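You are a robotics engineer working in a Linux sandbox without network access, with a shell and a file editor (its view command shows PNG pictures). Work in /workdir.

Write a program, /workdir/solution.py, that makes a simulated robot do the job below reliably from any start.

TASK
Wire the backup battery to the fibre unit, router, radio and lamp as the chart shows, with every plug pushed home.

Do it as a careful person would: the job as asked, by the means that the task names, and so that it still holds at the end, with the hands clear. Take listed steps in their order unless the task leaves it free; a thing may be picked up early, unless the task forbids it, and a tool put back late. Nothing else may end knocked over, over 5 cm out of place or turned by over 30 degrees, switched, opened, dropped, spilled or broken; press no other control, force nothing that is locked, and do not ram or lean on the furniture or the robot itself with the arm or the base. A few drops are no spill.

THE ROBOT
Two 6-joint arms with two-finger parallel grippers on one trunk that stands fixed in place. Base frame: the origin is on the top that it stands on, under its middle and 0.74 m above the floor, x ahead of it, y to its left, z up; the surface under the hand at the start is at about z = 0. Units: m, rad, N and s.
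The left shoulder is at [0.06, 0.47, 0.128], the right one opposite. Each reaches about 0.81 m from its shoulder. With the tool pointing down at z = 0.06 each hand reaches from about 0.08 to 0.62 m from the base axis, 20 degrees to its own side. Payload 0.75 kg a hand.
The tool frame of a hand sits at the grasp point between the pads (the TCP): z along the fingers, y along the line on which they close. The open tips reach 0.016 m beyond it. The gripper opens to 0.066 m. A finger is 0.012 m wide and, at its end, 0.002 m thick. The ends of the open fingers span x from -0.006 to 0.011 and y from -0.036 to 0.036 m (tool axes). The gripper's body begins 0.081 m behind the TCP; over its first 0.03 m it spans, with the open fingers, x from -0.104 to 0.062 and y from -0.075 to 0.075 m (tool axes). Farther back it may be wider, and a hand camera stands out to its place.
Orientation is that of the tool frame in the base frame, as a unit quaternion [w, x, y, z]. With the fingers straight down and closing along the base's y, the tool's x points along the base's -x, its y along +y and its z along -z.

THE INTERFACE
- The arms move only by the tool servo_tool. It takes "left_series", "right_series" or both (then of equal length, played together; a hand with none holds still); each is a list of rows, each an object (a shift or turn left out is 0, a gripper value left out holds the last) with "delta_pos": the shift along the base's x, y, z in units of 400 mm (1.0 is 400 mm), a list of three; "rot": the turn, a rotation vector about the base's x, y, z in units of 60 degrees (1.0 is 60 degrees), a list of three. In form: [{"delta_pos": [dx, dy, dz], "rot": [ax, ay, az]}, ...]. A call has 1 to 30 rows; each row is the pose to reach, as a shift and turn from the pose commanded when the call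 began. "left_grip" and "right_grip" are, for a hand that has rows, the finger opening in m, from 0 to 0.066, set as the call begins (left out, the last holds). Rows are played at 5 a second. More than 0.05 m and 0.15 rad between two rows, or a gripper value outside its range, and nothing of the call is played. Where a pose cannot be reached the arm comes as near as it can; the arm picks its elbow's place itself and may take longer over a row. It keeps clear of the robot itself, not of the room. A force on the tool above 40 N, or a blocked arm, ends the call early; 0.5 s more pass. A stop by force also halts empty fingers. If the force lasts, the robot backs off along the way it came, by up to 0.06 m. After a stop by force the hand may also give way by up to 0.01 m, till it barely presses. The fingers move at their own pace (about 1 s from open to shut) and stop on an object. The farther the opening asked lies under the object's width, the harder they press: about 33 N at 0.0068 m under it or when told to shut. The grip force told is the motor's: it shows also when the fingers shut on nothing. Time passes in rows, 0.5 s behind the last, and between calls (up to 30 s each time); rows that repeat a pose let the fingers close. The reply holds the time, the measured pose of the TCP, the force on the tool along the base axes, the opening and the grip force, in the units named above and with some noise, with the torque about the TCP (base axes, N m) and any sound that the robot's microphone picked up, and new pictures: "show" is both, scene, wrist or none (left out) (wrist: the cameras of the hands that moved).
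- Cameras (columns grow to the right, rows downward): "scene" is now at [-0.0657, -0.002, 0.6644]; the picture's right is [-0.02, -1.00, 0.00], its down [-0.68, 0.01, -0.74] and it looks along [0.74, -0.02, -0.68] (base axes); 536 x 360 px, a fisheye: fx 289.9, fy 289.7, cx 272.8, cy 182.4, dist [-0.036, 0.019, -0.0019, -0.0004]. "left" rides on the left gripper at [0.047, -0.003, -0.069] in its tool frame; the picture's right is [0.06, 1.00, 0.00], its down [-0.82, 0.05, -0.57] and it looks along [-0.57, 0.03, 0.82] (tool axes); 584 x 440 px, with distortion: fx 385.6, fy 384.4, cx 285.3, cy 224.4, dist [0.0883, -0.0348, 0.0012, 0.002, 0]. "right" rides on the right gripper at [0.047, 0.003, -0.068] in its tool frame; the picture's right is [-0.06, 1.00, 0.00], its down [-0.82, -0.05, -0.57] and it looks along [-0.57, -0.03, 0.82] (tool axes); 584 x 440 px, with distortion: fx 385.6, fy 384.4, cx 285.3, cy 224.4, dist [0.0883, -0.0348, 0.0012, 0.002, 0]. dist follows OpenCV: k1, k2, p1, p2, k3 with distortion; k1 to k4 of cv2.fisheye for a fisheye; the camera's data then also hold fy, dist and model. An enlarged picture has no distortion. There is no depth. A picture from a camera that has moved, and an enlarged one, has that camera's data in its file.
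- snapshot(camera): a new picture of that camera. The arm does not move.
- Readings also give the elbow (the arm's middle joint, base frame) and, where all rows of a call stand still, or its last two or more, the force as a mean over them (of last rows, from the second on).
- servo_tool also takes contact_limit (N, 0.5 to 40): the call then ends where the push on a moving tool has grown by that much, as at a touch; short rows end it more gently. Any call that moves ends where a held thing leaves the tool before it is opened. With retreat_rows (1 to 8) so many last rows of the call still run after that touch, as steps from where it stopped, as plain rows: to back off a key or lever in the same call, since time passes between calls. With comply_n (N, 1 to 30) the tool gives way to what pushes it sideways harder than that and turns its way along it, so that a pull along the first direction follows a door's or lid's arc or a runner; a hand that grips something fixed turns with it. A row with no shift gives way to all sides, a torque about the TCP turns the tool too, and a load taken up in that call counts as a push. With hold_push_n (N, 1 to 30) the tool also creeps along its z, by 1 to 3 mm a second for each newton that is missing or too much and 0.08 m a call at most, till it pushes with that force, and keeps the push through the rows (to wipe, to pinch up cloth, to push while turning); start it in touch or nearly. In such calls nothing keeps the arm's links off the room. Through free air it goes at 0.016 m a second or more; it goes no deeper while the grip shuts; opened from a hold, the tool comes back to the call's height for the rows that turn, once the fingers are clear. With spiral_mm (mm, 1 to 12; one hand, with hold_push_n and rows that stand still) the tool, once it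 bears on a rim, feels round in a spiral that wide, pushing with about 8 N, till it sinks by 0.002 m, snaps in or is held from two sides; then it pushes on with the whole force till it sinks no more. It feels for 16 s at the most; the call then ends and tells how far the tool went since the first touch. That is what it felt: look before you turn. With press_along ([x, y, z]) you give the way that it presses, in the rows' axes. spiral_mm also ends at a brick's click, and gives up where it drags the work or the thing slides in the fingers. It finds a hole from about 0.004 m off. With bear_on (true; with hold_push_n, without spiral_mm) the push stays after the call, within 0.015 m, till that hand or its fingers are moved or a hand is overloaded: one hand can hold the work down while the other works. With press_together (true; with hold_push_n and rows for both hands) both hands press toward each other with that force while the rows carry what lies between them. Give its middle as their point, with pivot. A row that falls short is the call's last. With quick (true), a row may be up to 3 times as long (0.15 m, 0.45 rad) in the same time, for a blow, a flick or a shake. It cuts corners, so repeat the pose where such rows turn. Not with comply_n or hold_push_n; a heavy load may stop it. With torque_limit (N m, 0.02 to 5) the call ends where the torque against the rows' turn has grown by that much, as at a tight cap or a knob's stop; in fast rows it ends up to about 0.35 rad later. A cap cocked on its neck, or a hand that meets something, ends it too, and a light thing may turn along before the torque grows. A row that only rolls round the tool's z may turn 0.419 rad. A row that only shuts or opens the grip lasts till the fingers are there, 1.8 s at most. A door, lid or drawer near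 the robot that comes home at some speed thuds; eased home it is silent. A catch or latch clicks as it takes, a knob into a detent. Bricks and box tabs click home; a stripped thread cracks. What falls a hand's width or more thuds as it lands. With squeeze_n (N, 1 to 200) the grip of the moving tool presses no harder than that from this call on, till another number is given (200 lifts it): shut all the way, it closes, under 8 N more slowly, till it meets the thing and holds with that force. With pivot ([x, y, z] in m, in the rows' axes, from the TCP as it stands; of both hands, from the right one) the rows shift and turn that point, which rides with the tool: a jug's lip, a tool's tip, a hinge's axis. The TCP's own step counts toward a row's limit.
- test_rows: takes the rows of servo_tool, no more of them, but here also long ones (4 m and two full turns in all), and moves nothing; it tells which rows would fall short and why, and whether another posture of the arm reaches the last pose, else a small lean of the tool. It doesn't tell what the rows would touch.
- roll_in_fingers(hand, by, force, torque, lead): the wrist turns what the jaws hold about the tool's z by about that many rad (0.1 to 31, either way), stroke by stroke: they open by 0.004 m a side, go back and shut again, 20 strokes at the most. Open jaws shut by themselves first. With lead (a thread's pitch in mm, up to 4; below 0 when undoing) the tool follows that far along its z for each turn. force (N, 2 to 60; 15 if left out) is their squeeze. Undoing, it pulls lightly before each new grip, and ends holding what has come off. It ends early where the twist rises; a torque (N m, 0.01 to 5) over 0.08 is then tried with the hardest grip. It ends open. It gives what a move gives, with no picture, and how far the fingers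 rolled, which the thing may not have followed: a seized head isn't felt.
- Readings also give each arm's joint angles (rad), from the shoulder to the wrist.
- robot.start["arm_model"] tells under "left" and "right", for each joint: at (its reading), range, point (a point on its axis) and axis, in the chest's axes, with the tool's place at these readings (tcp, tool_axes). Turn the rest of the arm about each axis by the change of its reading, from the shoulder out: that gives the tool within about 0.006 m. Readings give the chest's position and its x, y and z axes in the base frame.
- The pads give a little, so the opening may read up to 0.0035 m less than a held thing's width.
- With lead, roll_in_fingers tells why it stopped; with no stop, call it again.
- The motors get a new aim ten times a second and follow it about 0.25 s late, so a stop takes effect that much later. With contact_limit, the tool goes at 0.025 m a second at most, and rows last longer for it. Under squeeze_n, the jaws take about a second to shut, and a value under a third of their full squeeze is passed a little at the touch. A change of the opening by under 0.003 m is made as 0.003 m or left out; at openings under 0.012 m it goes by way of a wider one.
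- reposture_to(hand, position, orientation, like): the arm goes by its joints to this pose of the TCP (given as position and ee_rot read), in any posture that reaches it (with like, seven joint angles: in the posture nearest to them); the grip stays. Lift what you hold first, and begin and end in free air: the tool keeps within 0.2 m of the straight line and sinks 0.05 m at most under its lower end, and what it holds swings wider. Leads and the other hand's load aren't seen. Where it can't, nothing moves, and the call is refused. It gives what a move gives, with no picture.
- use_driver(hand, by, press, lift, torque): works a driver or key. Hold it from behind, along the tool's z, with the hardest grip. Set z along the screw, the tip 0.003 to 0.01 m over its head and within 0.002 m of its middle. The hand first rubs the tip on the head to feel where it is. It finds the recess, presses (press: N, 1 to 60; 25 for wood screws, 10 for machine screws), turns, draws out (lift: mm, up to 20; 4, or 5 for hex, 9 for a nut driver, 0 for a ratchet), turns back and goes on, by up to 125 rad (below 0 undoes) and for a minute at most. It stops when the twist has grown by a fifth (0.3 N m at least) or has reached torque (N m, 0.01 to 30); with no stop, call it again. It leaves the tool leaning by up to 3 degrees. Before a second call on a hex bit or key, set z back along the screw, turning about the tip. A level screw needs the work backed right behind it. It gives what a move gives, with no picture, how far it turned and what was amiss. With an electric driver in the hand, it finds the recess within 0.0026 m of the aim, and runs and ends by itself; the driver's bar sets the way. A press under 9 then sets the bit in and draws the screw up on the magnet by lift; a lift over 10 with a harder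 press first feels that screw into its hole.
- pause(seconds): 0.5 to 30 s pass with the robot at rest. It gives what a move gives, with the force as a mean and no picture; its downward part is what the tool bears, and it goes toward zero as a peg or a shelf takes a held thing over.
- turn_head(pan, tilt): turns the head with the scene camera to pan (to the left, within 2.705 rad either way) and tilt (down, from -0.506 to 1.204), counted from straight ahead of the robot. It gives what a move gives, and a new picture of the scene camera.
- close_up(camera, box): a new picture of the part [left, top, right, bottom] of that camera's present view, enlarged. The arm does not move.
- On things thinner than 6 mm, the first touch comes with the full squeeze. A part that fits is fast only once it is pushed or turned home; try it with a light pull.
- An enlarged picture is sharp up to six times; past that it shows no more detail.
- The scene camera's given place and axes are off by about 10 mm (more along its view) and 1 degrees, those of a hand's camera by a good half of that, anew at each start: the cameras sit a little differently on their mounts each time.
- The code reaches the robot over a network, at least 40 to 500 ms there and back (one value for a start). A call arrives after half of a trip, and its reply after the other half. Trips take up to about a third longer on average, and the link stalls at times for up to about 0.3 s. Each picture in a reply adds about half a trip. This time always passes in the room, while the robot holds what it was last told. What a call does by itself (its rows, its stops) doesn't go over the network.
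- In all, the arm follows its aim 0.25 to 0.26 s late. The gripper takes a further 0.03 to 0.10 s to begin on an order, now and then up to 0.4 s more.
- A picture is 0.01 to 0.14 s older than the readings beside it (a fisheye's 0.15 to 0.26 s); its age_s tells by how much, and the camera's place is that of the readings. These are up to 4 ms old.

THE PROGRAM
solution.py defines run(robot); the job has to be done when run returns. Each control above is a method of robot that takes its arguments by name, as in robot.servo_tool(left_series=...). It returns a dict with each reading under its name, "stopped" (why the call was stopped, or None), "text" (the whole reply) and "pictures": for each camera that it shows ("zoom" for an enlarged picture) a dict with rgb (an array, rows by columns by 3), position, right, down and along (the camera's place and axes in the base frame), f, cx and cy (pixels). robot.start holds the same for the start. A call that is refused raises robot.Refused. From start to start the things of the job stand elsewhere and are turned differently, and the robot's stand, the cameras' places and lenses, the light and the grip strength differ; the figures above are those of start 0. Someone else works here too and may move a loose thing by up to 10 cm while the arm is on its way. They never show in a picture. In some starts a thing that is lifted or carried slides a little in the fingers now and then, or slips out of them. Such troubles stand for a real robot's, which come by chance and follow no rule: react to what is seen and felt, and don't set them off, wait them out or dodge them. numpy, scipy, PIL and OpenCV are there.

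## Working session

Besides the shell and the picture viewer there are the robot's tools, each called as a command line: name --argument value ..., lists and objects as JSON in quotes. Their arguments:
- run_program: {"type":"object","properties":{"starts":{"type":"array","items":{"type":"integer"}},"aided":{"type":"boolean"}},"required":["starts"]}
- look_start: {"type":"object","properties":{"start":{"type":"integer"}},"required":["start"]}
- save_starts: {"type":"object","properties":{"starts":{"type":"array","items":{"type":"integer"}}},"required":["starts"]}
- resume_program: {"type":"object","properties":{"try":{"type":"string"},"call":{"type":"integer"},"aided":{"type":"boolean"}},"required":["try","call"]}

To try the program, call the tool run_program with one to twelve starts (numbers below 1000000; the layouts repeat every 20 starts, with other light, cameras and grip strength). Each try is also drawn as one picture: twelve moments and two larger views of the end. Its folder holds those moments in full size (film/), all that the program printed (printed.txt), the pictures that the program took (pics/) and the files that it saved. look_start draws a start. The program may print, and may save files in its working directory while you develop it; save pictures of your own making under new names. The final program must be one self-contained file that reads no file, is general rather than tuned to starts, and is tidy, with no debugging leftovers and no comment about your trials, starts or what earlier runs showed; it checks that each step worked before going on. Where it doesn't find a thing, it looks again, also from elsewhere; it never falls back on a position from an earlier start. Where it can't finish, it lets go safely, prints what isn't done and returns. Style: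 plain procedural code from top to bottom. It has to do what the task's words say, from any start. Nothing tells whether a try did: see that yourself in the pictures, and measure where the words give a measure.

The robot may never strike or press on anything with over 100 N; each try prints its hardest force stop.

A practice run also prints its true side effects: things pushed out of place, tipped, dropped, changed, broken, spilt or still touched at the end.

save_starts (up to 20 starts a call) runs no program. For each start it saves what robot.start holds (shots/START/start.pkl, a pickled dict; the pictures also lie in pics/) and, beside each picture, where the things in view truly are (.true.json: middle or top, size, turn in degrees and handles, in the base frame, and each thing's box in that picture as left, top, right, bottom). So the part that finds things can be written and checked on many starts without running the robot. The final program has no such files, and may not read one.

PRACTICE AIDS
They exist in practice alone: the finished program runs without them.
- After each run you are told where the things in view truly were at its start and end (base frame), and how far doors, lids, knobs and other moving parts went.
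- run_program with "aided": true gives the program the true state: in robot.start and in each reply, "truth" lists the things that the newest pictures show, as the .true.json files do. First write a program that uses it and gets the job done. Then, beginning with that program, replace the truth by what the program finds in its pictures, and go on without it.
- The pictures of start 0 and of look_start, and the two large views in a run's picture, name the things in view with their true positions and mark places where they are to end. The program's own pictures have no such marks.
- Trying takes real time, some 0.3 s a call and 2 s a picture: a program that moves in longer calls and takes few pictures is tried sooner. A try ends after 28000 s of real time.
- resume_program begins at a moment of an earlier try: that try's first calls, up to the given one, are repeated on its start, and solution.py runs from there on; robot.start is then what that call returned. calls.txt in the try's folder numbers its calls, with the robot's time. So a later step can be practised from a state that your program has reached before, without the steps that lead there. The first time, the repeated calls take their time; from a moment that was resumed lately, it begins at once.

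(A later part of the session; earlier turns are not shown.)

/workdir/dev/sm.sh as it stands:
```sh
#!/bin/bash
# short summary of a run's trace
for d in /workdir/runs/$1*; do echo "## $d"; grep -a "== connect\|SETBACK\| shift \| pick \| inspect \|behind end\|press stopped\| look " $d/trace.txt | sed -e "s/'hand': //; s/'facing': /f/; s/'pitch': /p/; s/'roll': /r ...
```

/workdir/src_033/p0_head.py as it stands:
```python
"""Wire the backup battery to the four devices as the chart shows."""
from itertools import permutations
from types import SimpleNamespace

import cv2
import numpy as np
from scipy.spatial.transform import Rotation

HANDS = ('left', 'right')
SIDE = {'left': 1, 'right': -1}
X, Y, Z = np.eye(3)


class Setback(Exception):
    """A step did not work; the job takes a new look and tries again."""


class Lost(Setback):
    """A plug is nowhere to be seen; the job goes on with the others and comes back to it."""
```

```bash
cd /workdir; dev/sm.sh 035_start2 | grep -v "== connect" | cut -c1-135 | awk 'NR>16'
```

```text
135 241 pick orange flat {'right', f0, p0, r0} [0.476 -0.1877 0.007] -76.12 0.008 [0 4] [0 0]
154 277 look left 0.060 [[0.4185 0.1203 1.585]]
157 281 look left 0.1203 [[0.4185 0.1183 1.593]]
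160 285 shift [0.4213 0.1183 0.019] 109.4 to [0.4425 0.1203 0.005] -136 {'left', f0, p0, r0}
164 291 pick orange flat {'left', f0, p-10, r0} [0.4259 0.1216 0.003] 109.6 0.000 [0 0] [0 0]
180 324 look left 0.1203 [[0.4345 0.1043 1.567]]
183 327 shift [0.4353 0.1044 0.007] 155.8 to [0.4575 0.1203 0.005] -146.5 {'left', f0, p0, r0}
187 336 pick orange flat {'left', f0, p0, r0} [0.4479 0.1047 0.002] 156.2 0.000 [0 0] [0 0]
204 372 look left 0.1203 [[0.4185 0.1093 1.594]]
207 375 shift [0.4221 0.1093 0.015] 158.5 to [0.4425 0.1203 0.005] -147.1 {'left', f0, p0, r0}
211 382 pick orange flat {'left', f0, p0, r0} [0.4287 0.1087 0.013] 159.2 0.000 [0 0] [0 0]
228 418 look left 0.1203 [[0.4165 0.1033 1.583]]
231 420 shift [0.4197 0.1031 0.011] 162 to [0.4425 0.1203 0.005] -148 {'left', f0, p0, r0}
235 427 pick orange flat {'left', f0, p0, r0} [0.4291 0.1038 0.003] 162.6 0.000 [0 0] [0 0]
251 462 look left 0.1203 [[0.4085 0.1083 1.593]]
254 466 shift [0.41 0.1086 0.009] 159.6 to [0.4575 0.1203 0.005] -147.4 {'left', f0, p0, r0}
258 472 pick orange flat {'left', f0, p0, r0} [0.4211 0.109 0.002] 160.1 0.000 [0 0] [0 0]
275 508 look left 0.1203 [[0.4215 0.1063 1.588]]
278 511 shift [0.425 0.1062 0.015] 162 to [0.4575 0.1203 0.005] -148 {'left', f0, p0, r0}
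282 519 pick orange flat {'left', f0, p0, r0} [0.4343 0.1062 0.003] 162.7 0.000 [0 0] [0 0]
300 557 look right -0.075 [[0.5325 -0.066 1.6]]
303 559 shift [0.5333 -0.055 -0.002] -90.61 to [0.4275 -0.065 0.005] 136 {'right', f0, p0, r0}
306 565 pick white flat {'right', f0, p20, r10} [0.5261 -0.052 0.000] -89.74 0.000 [0 0] [0 0]
322 598 look right -0.065 [[0.4185 -0.062 1.6] [0.4465 -0.074 1.152]]
325 601 shift [0.4263 -0.066 0.000] 158.1 to [0.4275 -0.065 0.005] 158 {'right', f0, p0, r0}
329 611 pick white flat {'right', f0, p0, r0} [0.4251 -0.071 0.005] 158.1 0.000 [0 0] [0 0]
344 639 look right -0.065 [[0.4195 -0.058 1.597] [0.4475 -0.071 1.158]]
348 644 pick white flat {'right', f180, p11, r0, l0} [0.4276 -0.067 0.006] 158.1 -0.005 [0 0] [0 0]
392 686 inspect USB A {'right', f180, p18, r0, l20} 0.9675 [13.09 2.278 -1.435] [-0.011 -1.091 1.175]
395 690 look right -0.075 [[0.4825 -0.100 1.544]]
400 699 pick yellow round {'right', f180, p18, r0, l0} [0.4775 -0.1008 0.003] 55.59 -0.005 [0 0] [0 0]
440 740 press stopped 17 
448 748 inspect 9 V {'right', f180, p18, r0, l0} 0.9922 [11.02 1.578 -1.18] [-0.000 0.047 -0.5432]
451 752 look right -0.075 []
453 754 look right -0.2246 []
458 767 look left 0.075 [[0.4885 0.079 1.112]]
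465 781 shift [0.4901 0.079 0.001] -4.346 to [0.3975 0.005 0.006] 180 {'left', f180, p10, r-20}
472 795 pick blue round {'left', f180, p10, r0} [0.4983 0.079 0.006] -4.464 -0.009 [11 0] [1 0]
487 824 look left 0.005 [[0.3795 -0.019 1.6]]
494 838 shift [0.3841 -0.013 0.013] -137.9 to [0.4425 -0.1004 0.006] 142 {'right', f0, p0, r0}
498 849 pick blue round {'right', f0, p0, r-20} [0.3963 -0.024 0.006] -140.6 -0.009 [30 0] [0 0]
513 879 look right -0.1004 [[0.4505 -0.099 1.537]]
517 884 pick blue round {'right', f180, p18, r0, l0} [0.4453 -0.103 0.007] 173.8 -0.005 [68 0] [2 0]
532 902 SETBACK the blue plug sits badly in the fingers
538 915 look right -0.1004 [[0.4105 -0.095 1.6]]
541 917 shift [0.4141 -0.095 0.010] -170.2 to [0.4425 -0.1607 0.006] 150.1 {'right', f0, p0, r0}
545 925 pick blue round {'right', f0, p0, r0} [0.4127 -0.1015 0.007] -169.1 0.000 [0 0] [0 0]
560 955 look right -0.1607 [[0.4435 -0.1617 1.6] [0.4365 -0.2667 1.444]]
564 960 pick blue round {'right', f180, p18, r0, l0} [0.4419 -0.1647 0.006] 160.9 -0.005 [0 0] [0 0]
608 1005 inspect 12 V {'right', f180, p18, r0, l10} 0.9716 [12.08 2.617 -1.501] [-0.002 0.4805 -0.5138]
611 1010 look right -0.5746 []
613 1013 look right -0.4246 [[0.4545 -0.2716 1.383]]
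616 1016 shift [0.4526 -0.2709 0.010] -54.67 to [0.3975 -0.2792 0.006] 136 {'right', f0, p0, r0}
619 1021 pick blue round {'right', f0, p0, r0} [0.445 -0.2743 0.007] -53.02 0.008 [0 11] [0 0]
635 1055 look right -0.2792 [[0.4155 -0.3282 1.591]]
638 1057 shift [0.4154 -0.3252 0.009] -103.7 to [0.4125 -0.2792 0.006] 136 {'right', f0, p0, r0}
642 1064 pick blue round {'right', f0, p0, r0} [0.4151 -0.3301 0.007] -102.8 0.008 [0 0] [0 0]
658 1097 look right -0.2792 [[0.4275 -0.3332 1.6]]
661 1100 shift [0.4282 -0.3303 0.009] -97.75 to [0.4125 -0.2792 0.006] 136 {'right', f0, p0, r0}
665 1106 pick blue round {'right', f0, p0, r0} [0.428 -0.334 0.007] -96.8 0.008 [0 0] [0 0]
681 1139 look right -0.2792 [[0.4255 -0.3322 1.59]]
684 1141 shift [0.4261 -0.3305 0.008] -106.2 to [0.4125 -0.2792 0.006] 136 {'right', f0, p0, r0}
688 1149 pick blue round {'right', f0, p0, r0} [0.4258 -0.334 0.007] -105.1 0.008 [0 0] [0 0]
704 1182 look right -0.2792 [[0.4265 -0.3312 1.595]]
707 1184 shift [0.4268 -0.3308 0.008] -106.6 to [0.4125 -0.2792 0.006] 136 {'right', f0, p0, r0}
711 1191 pick blue round {'right', f0, p0, r0} [0.4269 -0.3339 0.007] -105.7 0.008 [0 0] [0 0]
727 1224 look right -0.2792 [[0.4245 -0.3292 1.6]]
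730 1226 shift [0.4254 -0.3273 0.008] -107.4 to [0.4125 -0.2792 0.006] 136 {'right', f0, p0, r0}
734 1234 pick blue round {'right', f0, p0, r0} [0.4253 -0.3312 0.007] -106.5 0.008 [0 0] [0 0]
750 1266 look right -0.2792 [[0.4255 -0.3282 1.6]]
753 1269 shift [0.4262 -0.3255 0.008] -107.7 to [0.4125 -0.2792 0.006] 136 {'right', f0, p0, r0}
757 1276 pick blue round {'right', f0, p0, r0} [0.426 -0.329 0.007] -106.8 0.008 [0 0] [0 0]
773 1309 look right -0.5746 [[0.5105 -0.5546 1.59]]
776 1312 shift [0.5099 -0.5536 0.004] -80.03 to [0.4275 -0.421 0.006] 136 {'right', f0, p0, r0}
779 1318 pick yellow round {'right', f0, p0, r0} [0.5109 -0.5557 0.007] -79.37 0.008 [0 0] [0 0]
796 1356 look right -0.421 [[0.4295 -0.424 1.6]]
800 1361 pick yellow round {'right', f180, p18, r-10, l0} [0.4349 -0.4274 0.013] 178.2 -0.005 [0 0] [0 0]
844 1406 inspect fibre unit {'right', f180, p18, r0, l0} 0.9844 [10.04 1.947 -0.489] [0.000 -0.096 -0.2551]
849 1416 look left 0.4254 []
851 1419 look left 0.2754 [[0.4615 0.1804 1.587]]
854 1423 shift [0.4614 0.1772 0.003] 99.64 to [0.4125 0.1449 0.005] -136 {'left', f0, p0, r0}
858 1430 pick white small {'left', f0, p0, r0} [0.4682 0.1807 0.009] 99.89 0.008 [0 0] [0 0]
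874 1464 look left 0.1449 [[0.4065 0.1969 1.578]]
877 1466 shift [0.4093 0.196 0.005] 161.4 to [0.4125 0.1449 0.005] -147.8 {'left', f0, p0, r0}
881 1476 pick white small {'left', f0, p0, r0} [0.4262 0.193 0.017] 162.3 0.008 [0 0] [0 0]
896 1506 look left 0.1449 [[0.4115 0.1939 1.576]]
899 1509 shift [0.4137 0.1924 0.005] 161.9 to [0.4125 0.1449 0.005] -148 {'left', f0, p0, r0}
903 1519 pick white small {'left', f0, p0, r0} [0.4305 0.1893 0.017] 162.9 0.008 [0 0] [0 0]
918 1549 look left 0.1449 [[0.4135 0.1959 1.585]]
921 1552 shift [0.4158 0.1951 0.004] 158.9 to [0.4125 0.1449 0.005] -147.2 {'left', f0, p0, r0}
925 1562 pick white small {'left', f0, p0, r0} [0.4323 0.192 0.017] 159.7 0.008 [0 0] [0 0]
940 1591 look left 0.1449 [[0.4085 0.1889 1.556]]
943 1594 shift [0.4113 0.1875 0.004] 164.1 to [0.4125 0.1449 0.005] -148.5 {'left', f0, p0, r0}
947 1604 pick white small {'left', f0, p0, r0} [0.4279 0.1849 0.017] 165 0.008 [0 0] [0 0]
962 1635 look left 0.1449 [[0.4095 0.1829 1.572]]
966 1640 pick white small {'left', f180, p26, r8, l0} [0.4288 0.1798 0.018] 167 -0.005 [0 0] [0 0]
1005 1679 press stopped 17 
1013 1687 inspect radio {'left', f180, p18, r0, l0} 0.9557 [9.16 0.1407 -1.284] [0.002 1.519 0.1658]
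1016 1691 look left 0.4254 []
1018 1694 look left 0.2754 [[0.4935 0.2104 1.556]]
1021 1697 shift [0.492 0.2087 0.001] 83.55 to [0.4275 0.2706 0.006] -136 {'left', f0, p0, r0}
1024 1703 pick orange round {'left', f0, p0, r0} [0.5008 0.2113 0.008] 83.53 0.008 [0 0] [0 0]
1040 1736 look left 0.2706 [[0.4115 0.3106 1.559]]
1043 1739 shift [0.4131 0.3099 0.000] 145.7 to [0.4275 0.2706 0.006] -143.9 {'left', f0, p0, r0}
1047 1748 pick orange round {'left', f0, p0, r0} [0.4241 0.3124 0.007] 146.9 0.008 [0 0] [0 0]
1062 1778 look left 0.2706 [[0.4185 0.2866 1.591]]
1066 1784 pick orange round {'left', f180, p18, r0, l0} [0.431 0.2855 0.010] 171.8 -0.005 [0 0] [0 0]
1110 1828 inspect lamp {'left', f180, p18, r0, l0} 0.9407 [12.21 1.198 -1.013] [-0.000 -0.024 0.026]
1113 1832 look left 0.1203 []
1115 1836 look left -0.030 []
1117 1839 look left 0.2703 []
1121 1850 look right -0.1797 [[0.3735 -0.038 1.127]]
1126 1863 look left 0.4203 []
1130 1874 look right -0.3297 []
1132 1877 look right -0.4797 []
1134 1880 look right -0.6297 []
1139 1892 look left 0.045 []
1141 1895 look left 0.1953 []
1146 1908 look right -0.1047 [[0.3325 0.062 1.155]]
1152 1922 look left 0.3453 []
1156 1932 look right -0.2547 []
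1161 1944 look left 0.4953 []
1166 1957 look right -0.4047 []
1168 1960 look right -0.5547 []
1168 1960 SETBACK no loose orange plug is in sight
```

View /workdir/runs/035_start2/film.png

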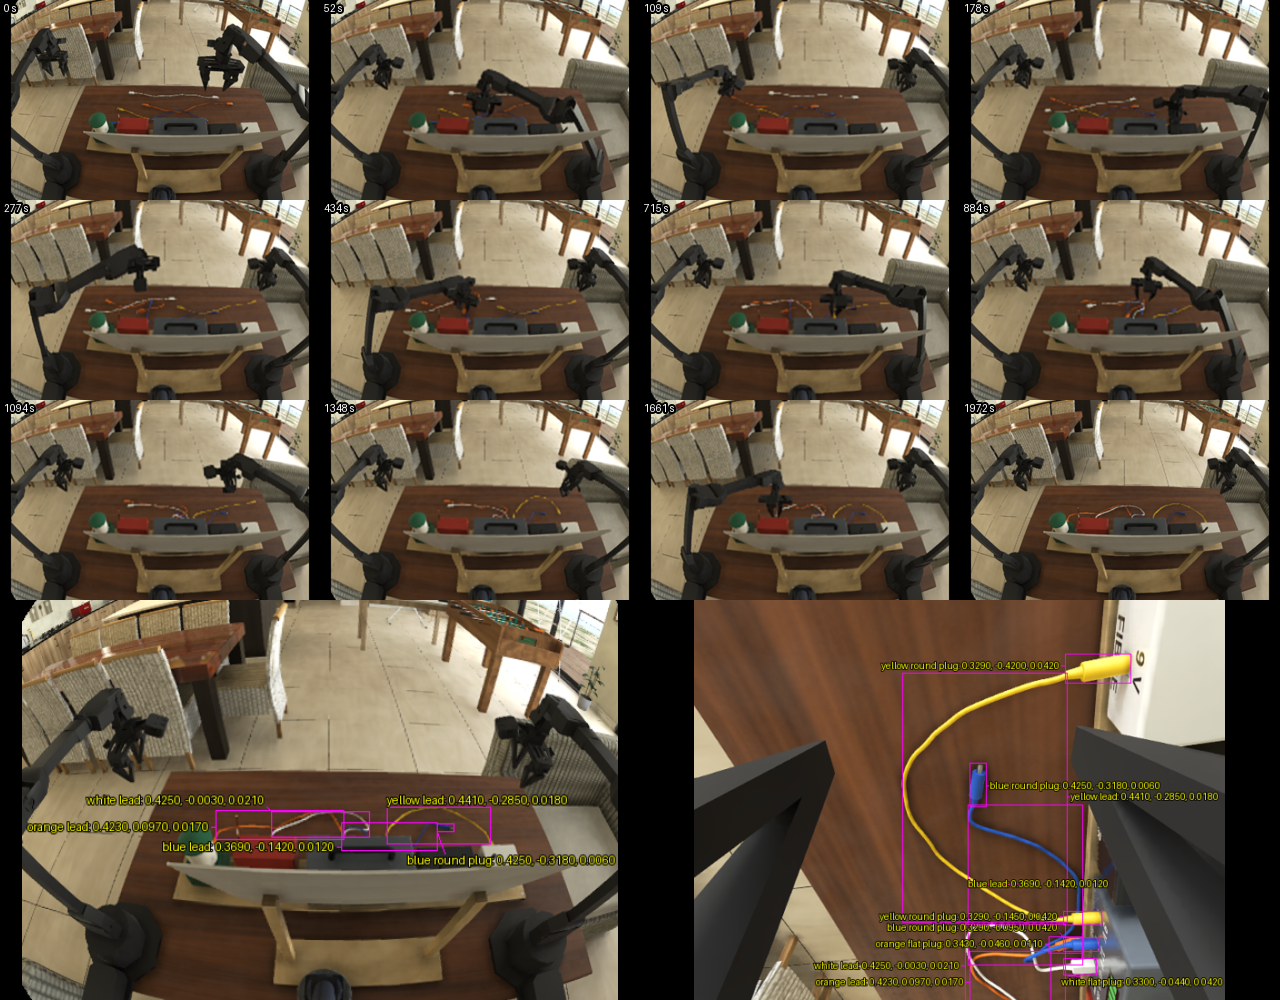

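```bash
cd /workdir; ls src dev runs | head -100; wc -l src/*; cat dev/b.sh; cat src/p0_head.py src/p1_arm.py
```

```text
dev:
a1.py
a2.py
a3.py
a4.py
a5.py
a6.py
a7.py
a8.py
b.sh
ba.pkl
ba.py
cam.py
d1.py
d2.py
d3.py
d4.py
dr.py
driver.py
e1.py
e10.py
e11.py
e12.py
e13.py
e2.py
e3.py
e4.py
e5.py
e6.py
e7.py
e8.py
e9.py
fr.py
kin.py
kin2.py
look.py
mk.sh
mkset.py
mont.py
off.py
pc.py
plot.py
pv.py
sd.py
se.py
set_031_start1.pkl
set_a.pkl
sf.py
sm.sh
sub.py
sv.py
sw.py
sx.py
t1.py
t10.py
t11.py
t12.py
t13.py
t14.py
t15.py
t16.py
t17.py
t18.py
t19.py
t2.py
t20.py
t21.py
t22.py
t23.py
t24.py
t25.py
t26.py
t27.py
t3.py
t4.py
t5.py
t6.py
t7.py
t8.py
t9.py
trace.py
xj.py
xlib.py
xvis.py

runs:
002_start1
003_start0
004_start0
004_start1
004_start2
005_start0
006_start0
007_start0
008_start0
009_start0
010_start0
011_start0
012_start0
013_start0
   22 src/p0_head.py
  199 src/p1_arm.py
   74 src/p2_cam.py
  174 src/p3_fit.py
   63 src/p4_room.py
  149 src/p5_table.py
  130 src/p6_board.py
  238 src/p7_pick.py
  212 src/p8_push.py
  176 src/p9_main.py
 1437 total
#!/bin/bash
cd /workdir; cat src/p*.py "${@/#/dev/}" > solution.py; python3 -c "exec(open('solution.py').read())" && (python3 -m pyflakes solution.py 2>/dev/null | head; true)
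"""Wire the backup battery to the four devices as the chart shows."""
from contextlib import suppress
from itertools import permutations
from types import SimpleNamespace

import cv2
import numpy as np
from scipy.spatial.transform import Rotation

HANDS = ('left', 'right')
SIDE = {'left': 1, 'right': -1}
X, Y, Z = np.eye(3)


class Setback(Exception):
    """A step did not work; the job takes a new look and tries again."""


class Lost(Setback):
    """A plug is nowhere to be seen; the job goes on with the others and comes back to it."""


# ---------------------------------------------------------------- the arms

SHOULDER = np.array([0.06, 0.47, 0.128])
UPPER_ARM = np.array([0.05955, 0.0, 0.3])
FOREARM = 0.3
WRIST_TO_TCP = 0.1993
REACH = 0.599
ARM_RADIUS = 0.031
AERIAL_TIP = np.array([-0.046, 0.229, 0.223])
JOINT_RANGE = np.array([[-3.054, -1.815, 0.035, -3.054, -1.832, -3.054],
                        [3.054, 1.221, 3.106, 3.054, 2.199, 3.054]])
TOOL_ON_WRIST = np.array([[0.0, 0, 1], [0, 1, 0], [-1, 0, 0]])
# A joint rests short of its aim by its sag, and by its friction on the side it came from (rad).
SAG = np.array([0.0, -0.019, -0.007, 0.001, 0.0, 0.0])
FRICTION = np.array([0.002, 0.015, 0.007, 0.003, 0.003, 0.002])
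STIFFNESS = np.array([60.0, 135.0, 120.0, 58.0, 58.0, 10.0])


def turn(vector):
    return Rotation.from_rotvec(vector).as_matrix()


def turn_vector(matrix):
    return Rotation.from_matrix(matrix).as_rotvec()


def unit(vector):
    return vector / np.linalg.norm(vector)


def heading(degrees):
    return np.array([np.cos(np.radians(degrees)), np.sin(np.radians(degrees)), 0.0])


def wrap(degrees):
    return (degrees + 180) % 360 - 180


def hand_axes(yaw, pitch=0.0, roll=0.0):
    """Fingers down, camera side towards yaw, the wrist leant that way by pitch; roll is about the level x."""
    return Rotation.from_euler('ZXY', [yaw, roll, pitch], degrees=True).as_matrix() * [1, -1, -1]


def forward(hand, joints):
    """Place and axes of the tool, and its Jacobian."""
    side = SIDE[hand]
    pivots = np.array([[0, 0, -side], Y, Y, [-side, 0, 0], Y, [-side, 0, 0]], float)
    links = [SHOULDER * [1, side, 1], 0 * X, UPPER_ARM, FOREARM * X, 0 * X, 0 * X]
    place, axes, points, lines = np.zeros(3), np.eye(3), [], []
    for pivot, link, angle in zip(pivots, links, joints - [0, 0, np.pi / 2, 0, 0, 0]):
        place = place + axes @ link
        points.append(place)
        lines.append(axes @ pivot)
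        axes = axes @ turn(pivot * angle)
    place = place + axes[:, 0] * WRIST_TO_TCP
    return place, axes @ TOOL_ON_WRIST, np.vstack([np.cross(lines, place - points).T, np.transpose(lines)])


def wrist_offset(hand, place, axes):
    return place - axes[:, 2] * WRIST_TO_TCP - SHOULDER * [1, SIDE[hand], 1]


def inverse(hand, place, axes):
    side = SIDE[hand]
    wrist = wrist_offset(hand, place, axes)
    upper, bend = np.linalg.norm(UPPER_ARM), np.arctan2(UPPER_ARM[0], UPPER_ARM[2])
    span = min(np.linalg.norm(wrist), upper + FOREARM - 1e-4)
    bearing = np.arctan2(wrist[1], wrist[0])
    rise = np.arctan2(wrist[2], np.hypot(wrist[0], wrist[1]))
    shoulder = np.pi / 2 - rise - bend - np.arccos((upper ** 2 + span ** 2 - FOREARM ** 2) / (2 * upper * span))
    elbow = np.pi + bend - np.arccos((upper ** 2 + FOREARM ** 2 - span ** 2) / (2 * upper * FOREARM))
    rest = turn(Y * (np.pi / 2 - shoulder - elbow)) @ turn(-Z * bearing) @ axes @ TOOL_ON_WRIST.T
    return np.array([-side * bearing, shoulder, elbow, -side * np.arctan2(rest[1, 0], -rest[2, 0]),
                     np.arccos(np.clip(rest[0, 0], -1, 1)), -side * np.arctan2(rest[0, 1], rest[0, 2])])


def reachable(hand, place, axes, slack=0.0, joint_slack=0.04):
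    if np.linalg.norm(wrist_offset(hand, place, axes)) > REACH - slack:
        return False
    joints = inverse(hand, place, axes)
    return bool(np.all(joints > JOINT_RANGE[0] + joint_slack) and np.all(joints < JOINT_RANGE[1] - joint_slack))


def arm_points(job, hand, place, axes):
    """Points along both sides of the arm, in the board's frame, with the known error of the readings taken out."""
    axes = job.tilt[hand].T @ axes
    joints = inverse(hand, place, axes)
    shoulder, wrist = SHOULDER * [1, SIDE[hand], 1], place - axes[:, 2] * WRIST_TO_TCP
    elbow = shoulder + turn(-Z * SIDE[hand] * joints[0]) @ turn(Y * joints[1]) @ UPPER_ARM
    middle = np.r_[np.linspace(shoulder, elbow, 10), np.linspace(elbow, wrist, 30), np.linspace(wrist, place, 6)[1:3]]
    aside = np.outer(np.r_[np.full(10, 0.028), np.linspace(0.028, 0.006, 32)], unit(np.cross(Z, wrist - shoulder)))
    return (np.r_[middle + aside, middle, middle - aside] - job.board.place) @ job.board.axes


def lean_to_reach(job, hand, place, axes):
    """The axes, leant towards the shoulder as far as it takes to reach the place, with the forearm over the aerial."""
    for _ in range(120):
        wrist = wrist_offset(hand, place, axes)
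        over_aerial = np.linalg.norm(arm_points(job, hand, place, axes) - AERIAL_TIP, axis=1).min()
        if np.linalg.norm(wrist) <= REACH and over_aerial > ARM_RADIUS + 0.0005:
            break
        axes = turn(0.005 * unit(np.cross(axes[:, 2], wrist))) @ axes
    return axes


def joints_now(job, hand):
    """The joint readings, which are coarse, refined by the reading of the tool's place."""
    joints = np.delete(job.reading[hand + '_joint angles'], 2)
    place, _, jacobian = forward(hand, joints)
    return joints + np.linalg.pinv(jacobian[:3]) @ (job.reading[hand + '_position'] - place)


def tool_pose(job, hand):
    return forward(hand, joints_now(job, hand))[:2]


def opening(job, hand):
    return job.reading[hand + '_opening']


def take_command(job, hand, place, axes):
    """Go to a pose by the joints, after which the commanded pose is known exactly."""
    x, y, z, w = Rotation.from_matrix(axes).as_quat()
    joints = inverse(hand, place, axes)
    job.reading = job.robot.reposture_to(hand=hand, position=place.tolist(), orientation=[w, x, y, z],
                                         like=np.insert(joints, 2, 0.0).tolist())
    job.aim[hand] = joints


def renew_command(job, hand):
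    """A stop leaves the commanded pose a little unsure; in free air it is made known again."""
    place, axes, _ = forward(hand, job.aim[hand])
    take_command(job, hand, place, lean_to_reach(job, hand, place, axes))


def play(job, hand, aims, grip=None):
    """Command these joint angles one after the other, in rows short enough for the servo."""
    path = [job.aim[hand]]
    for aim in np.clip(aims, JOINT_RANGE[0] + 0.005, JOINT_RANGE[1] - 0.005):
        (place, axes, _), (last_place, last_axes, _) = forward(hand, aim), forward(hand, path[-1])
        length = max(np.linalg.norm(place - last_place) / 0.04, np.linalg.norm(turn_vector(axes @ last_axes.T)) / 0.13,
                     np.abs(aim - path[-1]).max() / 0.25)
        path += list(np.linspace(path[-1], aim, int(length) + 2)[1:])
    for first in range(1, len(path), 22):
        start, start_axes, _ = forward(hand, job.aim[hand])
        rows = []
        for aim in path[first:first + 22]:
            place, axes, _ = forward(hand, aim)
            rows.append({'delta_pos': ((place - start) / 0.4).tolist(),
                         'rot': (turn_vector(axes @ start_axes.T) / (np.pi / 3)).tolist()})
        order = {hand + '_series': rows}
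        if grip is not None and first == 1:
            order[hand + '_grip'] = float(grip)
        job.reading = job.robot.servo_tool(**order)
        job.aim[hand] = aim
        trace_servo(job, hand)
        if job.reading['stopped']:
            job.aim[hand] = joints_now(job, hand) + SAG
            raise Setback('the %s arm stopped: %s' % (hand, job.reading['stopped']))
        if np.abs(joints_now(job, hand) - aim).max() > 0.4:
            job.aim[hand] = joints_now(job, hand)
            raise Setback('the %s arm does not follow' % hand)


def joint_path(job, hand, poses, pace):
    """Joint angles along straight lines from where the tool is through the poses."""
    path = [joints_now(job, hand)]
    for place, axes in poses:
        begin, end = path[-1], inverse(hand, place, lean_to_reach(job, hand, place, axes))
        start = forward(hand, begin)[0]
        count = int(max(np.linalg.norm(place - start) / pace, np.abs(end - begin)[3:].max() / 0.12)) + 1
        for share in np.arange(1, count + 1) / count:
            blend = begin + share * (end - begin)
            between = start + share * (place - start)
            joints = inverse(hand, between, lean_to_reach(job, hand, between, forward(hand, blend)[1]))
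            path.append(joints if np.abs(joints - blend).max() < 1.0 else blend)


def move(job, hand, *poses, pace=0.03, grip=None):
    """Take the tool through the poses, making up for sag and friction; gives how far each joint fell short."""
    path, aims = joint_path(job, hand, poses, pace), []
    for joints, step in zip(path[1:], np.diff(path, axis=0)):
        job.way[hand] = np.where(np.abs(step) > 0.001, np.sign(step), job.way[hand])
        aims.append(joints + SAG + FRICTION * job.way[hand] + job.trim[hand])
    play(job, hand, aims + aims[-1:] * 2, grip)
    return path[-1] - joints_now(job, hand)


def nudge(job, hand, place, axes, pace=0.012, gain=0.6):
    """A short move in free air, from whose shortfall the next one learns."""
    short = move(job, hand, (place, axes), pace=pace)
    job.trim[hand] = np.clip(job.trim[hand] + gain * short, -0.03, 0.03)


def set_grip(job, hand, width):
    play(job, hand, [job.aim[hand]] * 5, width)
```

```bash
cd /workdir; cat src/p7_pick.py
```

```text
# ---------------------------------------------------------------- picking plugs up and laying them down
# A grip is a hand with a facing (180 when the plug points away from the camera, else 0), a pitch and a roll.

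PAD_MIDDLE = 0.004
PUSH_GRIP = -0.005
COLLAR_GRIP = -BODY / 2 - 0.008
LEANS = (0, 10, -10, 20, -20)
LOOK_HEIGHTS = (0.06, 0.025)
CARRY_HEIGHTS = (0.085, 0.12, 0.16, 0.2)


def bearing_of(axes):
    return np.degrees(np.arctan2(axes[1, 0], axes[0, 0]))


def lying(kind, place, bearing):
    return SimpleNamespace(kind=kind, place=np.r_[place[:2], KINDS[kind].body[1] / 2], axes=turn(Z * np.radians(bearing)))


def on_edge(plug):
    return plug.kind != 'round' and abs(plug.axes[2, 1]) > 0.7


def grip_pose(plug, grip, shift=PUSH_GRIP):
    """The tool pose that holds a plug this far ahead of its middle, the fingertips just off the table."""
    pitch = np.radians(grip.pitch)
    slope = np.clip(np.arcsin(plug.axes[2, 0]), -0.35, 0.35)
    # A flat plug is met square to its sides, however it lies.
    twist = 0.0 if plug.kind == 'round' else np.clip(np.arctan(plug.axes[2, 1] / plug.axes[2, 2]), -0.35, 0.35) * (not on_edge(plug))
    axes = turn(Z * np.radians(bearing_of(plug.axes))) @ turn(-Y * slope) @ turn(X * twist)
    axes = axes @ hand_axes(grip.facing, grip.pitch, grip.roll)
    depth = 0.016 - (KINDS[plug.kind].body[1] / 2 - 0.0004 - 0.005 * abs(np.sin(pitch))) / np.cos(pitch)
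    return plug.place + plug.axes[:, 0] * shift - axes @ [PAD_MIDDLE, 0, depth], axes


def can_take(job, plug, grip, slack):
    place, axes = grip_pose(plug, grip)
    return feasible(job, grip.hand, place, axes, slack) and reachable(grip.hand, place - axes[:, 2] * 0.045, axes, slack - 0.005)


def turns_short_way(hand, first, second):
    """Whether the wrist gets from one pose to the other without winding the lead round the long way."""
    midway = forward(hand, (inverse(hand, *first) + inverse(hand, *second)) / 2)[1]
    return midway[:2, 1] @ unit(first[1][:2, 1] + second[1][:2, 1] + 1e-9) > 0.5


def upright_grip(job, plug, hand, facing, slack, pitches=range(-40, 31, 10)):
    """The least leaning grip with this hand and facing that reaches the plug, or None."""
    for pitch, roll in sorted(((pitch, roll) for pitch in pitches for roll in range(-30, 31, 10)),
                              key=lambda lean: np.hypot(lean[0] - 3, 1.6 * lean[1])):
        grip = SimpleNamespace(hand=hand, facing=facing, pitch=pitch, roll=roll)
        if can_take(job, plug, grip, slack):
            return grip
    return None


def push_pose(job, socket, grip, gap, shift=PUSH_GRIP):
    """The tool pose that holds a plug with this grip, its tip at a gap from the socket."""
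    place, axes = plug_before(SimpleNamespace(**{**vars(socket), 'axes': job.board.axes @ INWARDS}), gap)
    place, axes = grip_pose(SimpleNamespace(kind=socket.kind, place=place, axes=axes),
                            SimpleNamespace(**{**vars(grip), 'roll': grip.lean}), shift)
    return place, job.tilt[grip.hand] @ axes


def joint_ways(jacobian, way):
    """Which way each joint turns when the tool moves along a way."""
    return np.sign(np.linalg.solve(jacobian, np.r_[way, 0, 0, 0]))


def stances(job, socket, shift, leans, hands=HANDS):
    """The hands, pitches and sideways leans for a push into a socket; first those where least friction shows as force."""
    grips = [SimpleNamespace(hand=hand, facing=180, pitch=pitch, roll=0, lean=lean)
             for hand in hands for pitch in (5, 8, 11, 14, 18, 22, 26, 30, 34) for lean in leans]
    for slack in (0.004, 0.0, -0.004, -0.008):
        found = [grip for grip in grips if all(feasible(job, grip.hand, *push_pose(job, socket, grip, gap, shift), slack)
                                               for gap in (-KINDS[socket.kind].length, 0.005))]
        if found:
            break
    for grip in found:
        jacobian = forward(grip.hand, inverse(grip.hand, *push_pose(job, socket, grip, 0.0, shift)))[2]
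        friction = np.linalg.solve(jacobian.T, FRICTION * STIFFNESS * joint_ways(jacobian, -X))[:3]
        grip.cost = np.linalg.norm(1.5 * friction - 15 * X) + 0.4 * abs(grip.pitch - 18) + 0.2 * abs(grip.lean)
    return sorted(found, key=lambda grip: grip.cost)[:10]


def pushing_grip(job, plug, socket, slack):
    """A grip that takes the plug where it lies and can push it into the socket, or None."""
    for roll in LEANS if plug.kind == 'round' else (0, 8, -8):
        for stance in socket.stances:
            grip = SimpleNamespace(**{**vars(stance), 'roll': roll})
            if can_take(job, plug, grip, slack) and turns_short_way(grip.hand, grip_pose(plug, grip),
                                                                    push_pose(job, socket, grip, 0)):
                return grip
    return None


def free_spots(job, plug, wanted):
    """Places on the table for a plug, first those near the wanted one and clear of the other leads."""
    _, table = look_down(job, wanted[1])
    others = (table.colours >= 0) & (table.colours != COLOURS.index(plug.colour))
    room = cv2.distanceTransform((~others).astype(np.uint8), cv2.DIST_L2, 3) / 1000
    spots = []
    for cell, free in zip(table.cells[::15, ::15].reshape(-1, 3), room[::15, ::15].ravel()):
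        ahead, across, _ = (cell - job.board.place) @ job.board.axes
        if 0.07 < ahead < 0.23 and abs(across) < 0.52:
            spots.append((np.linalg.norm(cell[:2] - wanted[:2]) + 8 * max(0.0, 0.035 - free), cell))
    return [cell for _, cell in sorted(spots, key=lambda spot: spot[0])]


def plan_shift(job, plug, spots, turn_by):
    """Choose a grip, one of the spots and the grip to lay the plug down there, turned as far as the wrist allows."""
    for slack, share in ((0.012, 1.0), (0.012, 0.6), (0.0, 1.0), (0.012, 0.3), (0.0, 0.5), (0.0, 0.0)):
        grips = filter(None, [upright_grip(job, plug, hand, facing, slack) for hand in HANDS for facing in (0, 180)])
        grips = sorted(grips, key=lambda grip: np.hypot(grip.pitch, 1.6 * grip.roll) + grip.facing / 100)
        for cell in spots:
            # The lead springs back, so the plug is turned a little too far.
            laid = lying(plug.kind, cell, bearing_of(plug.axes) + share * (turn_by + np.clip(turn_by / 4, -22, 22)))
            for grip in grips:
                pitches = range(max(grip.pitch - 20, -40), min(grip.pitch + 21, 31), 10)
                put = upright_grip(job, laid, grip.hand, grip.facing, 0.0, pitches)
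                if put and turns_short_way(grip.hand, grip_pose(plug, grip), grip_pose(laid, put)):
                    return grip, laid, put
    raise Setback('the %s plug lies out of reach' % plug.colour)


def cluttered(table, plug, shift, within):
    """How much of the other leads lies this near to the plug's left and right sides, where the fingers would come down."""
    along, across, _ = np.moveaxis((table.cells - plug.place) @ turn(Z * np.radians(bearing_of(plug.axes))), -1, 0)
    beside = np.abs(across) - KINDS[plug.kind].body[0] / 2
    other = (table.colours >= 0) & (table.colours != COLOURS.index(plug.colour))
    near = other & (np.abs(along - shift) < 0.007) & (beside > 0.0005) & (beside < within)
    return np.array([np.sum(near & (across > 0)), np.sum(near & (across < 0))])


def rolled_like(axes, model):
    across = unit(np.cross(np.cross(axes[:, 0], model[:, 1]), axes[:, 0]))
    return np.c_[axes[:, 0], across, np.cross(axes[:, 0], across)]


def in_tool(view, plug):
    """A plug's pose, and its tip, in the frame of the tool that carries the camera."""
    place, axes = (plug.place - view.tool[0]) @ view.tool[1], view.tool[1].T @ plug.axes
    tip = place + axes[:, 0] * (BODY / 2 + KINDS[plug.kind].length)
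    return SimpleNamespace(**{**vars(plug), 'place': place, 'axes': axes, 'tip': tip})


def held_now(job, hand, plug):
    """Look at the plug between the fingers; gives its pose in the tool's frame."""
    view = close_up(job, hand, placed(plug.place + box(*[(-0.017, 0.017)] * 2, [0.0]), *tool_pose(job, hand)))
    half = KINDS[plug.kind].body[0] / 2
    pads = [placed(box((-0.004, 0.010), (side * (half - 0.002), side * (half + 0.003)), (0.0105, 0.011)), *view.tool)
            for side in (1, -1)]
    place, axes = placed(plug.place, *view.tool), view.tool[1] @ plug.axes
    spread = [0.003, 0.002, 0.003, 0.2 if plug.kind == 'round' else 0.03, 0.15, 0.05]
    fit = max((fit_plug(view, plug.colour, plug.kind, place, axes @ turn(X * roll), spread, pads, (8, 6, 4, 3))
               for roll in ((0.0, 0.2) if plug.kind == 'round' else (0.0,))), key=lambda candidate: candidate.share)
    for pitch in (0.0, 0.2, -0.2) if fit.share < 0.8 else ():
        tilted = axes @ turn(Y * pitch)
        _, slid = slide_shape(view, [(plug_body(plug.kind), MIX[plug.colour])], place, tilted, 0.007, 40, (-0.002, 0.002), pads)
        fit = max(fit, fit_plug(view, plug.colour, plug.kind, slid, tilted, spread, pads, (16, 12, 8, 5, 3)),
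                  key=lambda candidate: candidate.share)
    if plug.kind == 'round':
        fit.axes = rolled_like(fit.axes, axes)
    fit = in_tool(view, fit)
    trace('held', fit.share, fit.place * 1000, fit.tip * 1000, np.degrees(turn_vector(fit.axes @ np.diag([-1, 1, -1.]))), opening(job, hand))
    if fit.share < 0.55 or abs(fit.place[1]) > 0.003:
        raise Setback('the %s plug is not between the fingers' % plug.colour)
    return fit


def pick_up(job, plug, grip, shifts, firmly=False):
    """Take a plug off the table, where its sides are free; gives the pose it should have in the tool's frame."""
    hand, width = grip.hand, KINDS[plug.kind].body[0]
    place, axes = grip_pose(plug, grip)
    travel(job, hand, place - axes[:, 2] * LOOK_HEIGHTS[0], axes, grip=0.05)
    table = table_map(job, hand, snapshot(job, hand), plug.place, (0.06, 0.06))
    guesses = [guess for guess in plug_guesses(table, plug.colour) if guess.axes[:, 0] @ plug.axes[:, 0] > 0.8]
    looks = (recognise_plug(job, hand, guess, plug.colour, [plug.kind], reach) for guess, reach
             in [(guess, 0.006) for guess in guesses[:1]] + [(plug, 0.012)])
    seen = next(filter(None, looks), None)
    if not seen:
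        raise Setback('the %s plug is no longer where it was' % plug.colour)
    shifts = [shift for shift in np.roll(shifts, job.setbacks) if feasible(job, hand, *grip_pose(seen, grip, shift), -0.004)]
    shift = min(shifts, key=lambda shift: cluttered(table, seen, shift, 0.009).sum() // 6, default=0.0)
    crowded = cluttered(table, seen, shift, 0.003).sum() >= 6
    trace('pick', plug.colour, plug.kind, vars(grip), seen.place, bearing_of(seen.axes), shift, cluttered(table, seen, shift, 0.009), cluttered(table, seen, shift, 0.003))
    if not shifts or (firmly and (crowded or on_edge(seen))):
        job.glimpsed = seen
        raise Setback('the %s plug cannot be taken this way' % plug.colour)
    # Where another lead is near, the finger comes down close to the plug and wedges the two apart.
    left, right = np.where(cluttered(table, seen, shift, 0.009) < 8, 0.0055, 0.0012)
    aside = heading(bearing_of(seen.axes) + 90) * (left - right) / 2
    place, axes = grip_pose(seen, grip, shift)
    nudge(job, hand, place + aside - axes[:, 2] * LOOK_HEIGHTS[1], axes)
    seen = recognise_plug(job, hand, seen, plug.colour, [plug.kind]) or seen
    place, axes = grip_pose(seen, grip, shift)
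    set_grip(job, hand, width + left + right)
    nudge(job, hand, place + aside - axes[:, 2] * 0.014, axes)
    move(job, hand, (place + aside + Z * (0.002 if crowded else 0.0), axes), pace=0.004)
    trace(' down', (tool_pose(job, hand)[0] - place) @ axes * 1000, place[2])
    job.holding = 'loose'
    set_grip(job, hand, 0.0)
    least = KINDS[plug.kind].body[0 if firmly else 1] - 0.004
    if least < opening(job, hand) < width + (0.002 if firmly else 0.004):
        lifted = place + Z * 0.035 + X * max(0.0, job.board.place[0] + 0.06 - place[0]), axes
        move(job, hand, (place + Z * 0.015, axes), lifted, pace=0.008)
        if opening(job, hand) > least:
            seen.place, seen.axes = (seen.place - place) @ axes * [1, 0, 1], hand_axes(grip.facing, grip.pitch).T
            return seen
    raise Setback('the fingers missed the %s plug' % plug.colour)


def let_go(job, hand, width=0.032):
    """Open the fingers and draw them straight back."""
    set_grip(job, hand, width)
    job.holding = None
    place, axes = tool_pose(job, hand)
    move(job, hand, (place - axes[:, 2] * 0.03, axes), pace=0.008)
    renew_command(job, hand)


def shift_plug(job, plug, spots, turn_by):
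    """Lay a plug down at one of the spots, turned; gives how far to the left it then lies."""
    grip, laid, put = plan_shift(job, plug, spots, turn_by)
    trace('shift', plug.place, bearing_of(plug.axes), 'to', laid.place, bearing_of(laid.axes), vars(put))
    pick_up(job, plug, grip, (0.0, PUSH_GRIP, 0.004, -0.009, 0.008))
    hand, (place, axes) = grip.hand, grip_pose(laid, put, 0.0)
    # A flat plug that stood on its edge is held by its faces; let go at a slant, it falls flat.
    for roll in np.roll((45, -45), job.changes) if plug.kind != 'round' and opening(job, hand) < 0.013 else ():
        tipped, tipped_axes = grip_pose(laid, SimpleNamespace(**{**vars(put), 'roll': roll}), 0.0)
        if feasible(job, hand, tipped + Z * 0.009, tipped_axes):
            place, axes = tipped + Z * 0.009, tipped_axes
    travel(job, hand, place + Z * 0.02, axes, heights=CARRY_HEIGHTS, pace=0.02)
    move(job, hand, (place + Z * 0.002, axes), pace=0.006)
    let_go(job, hand, opening(job, hand) + 0.016)
    return laid.place[1]
```

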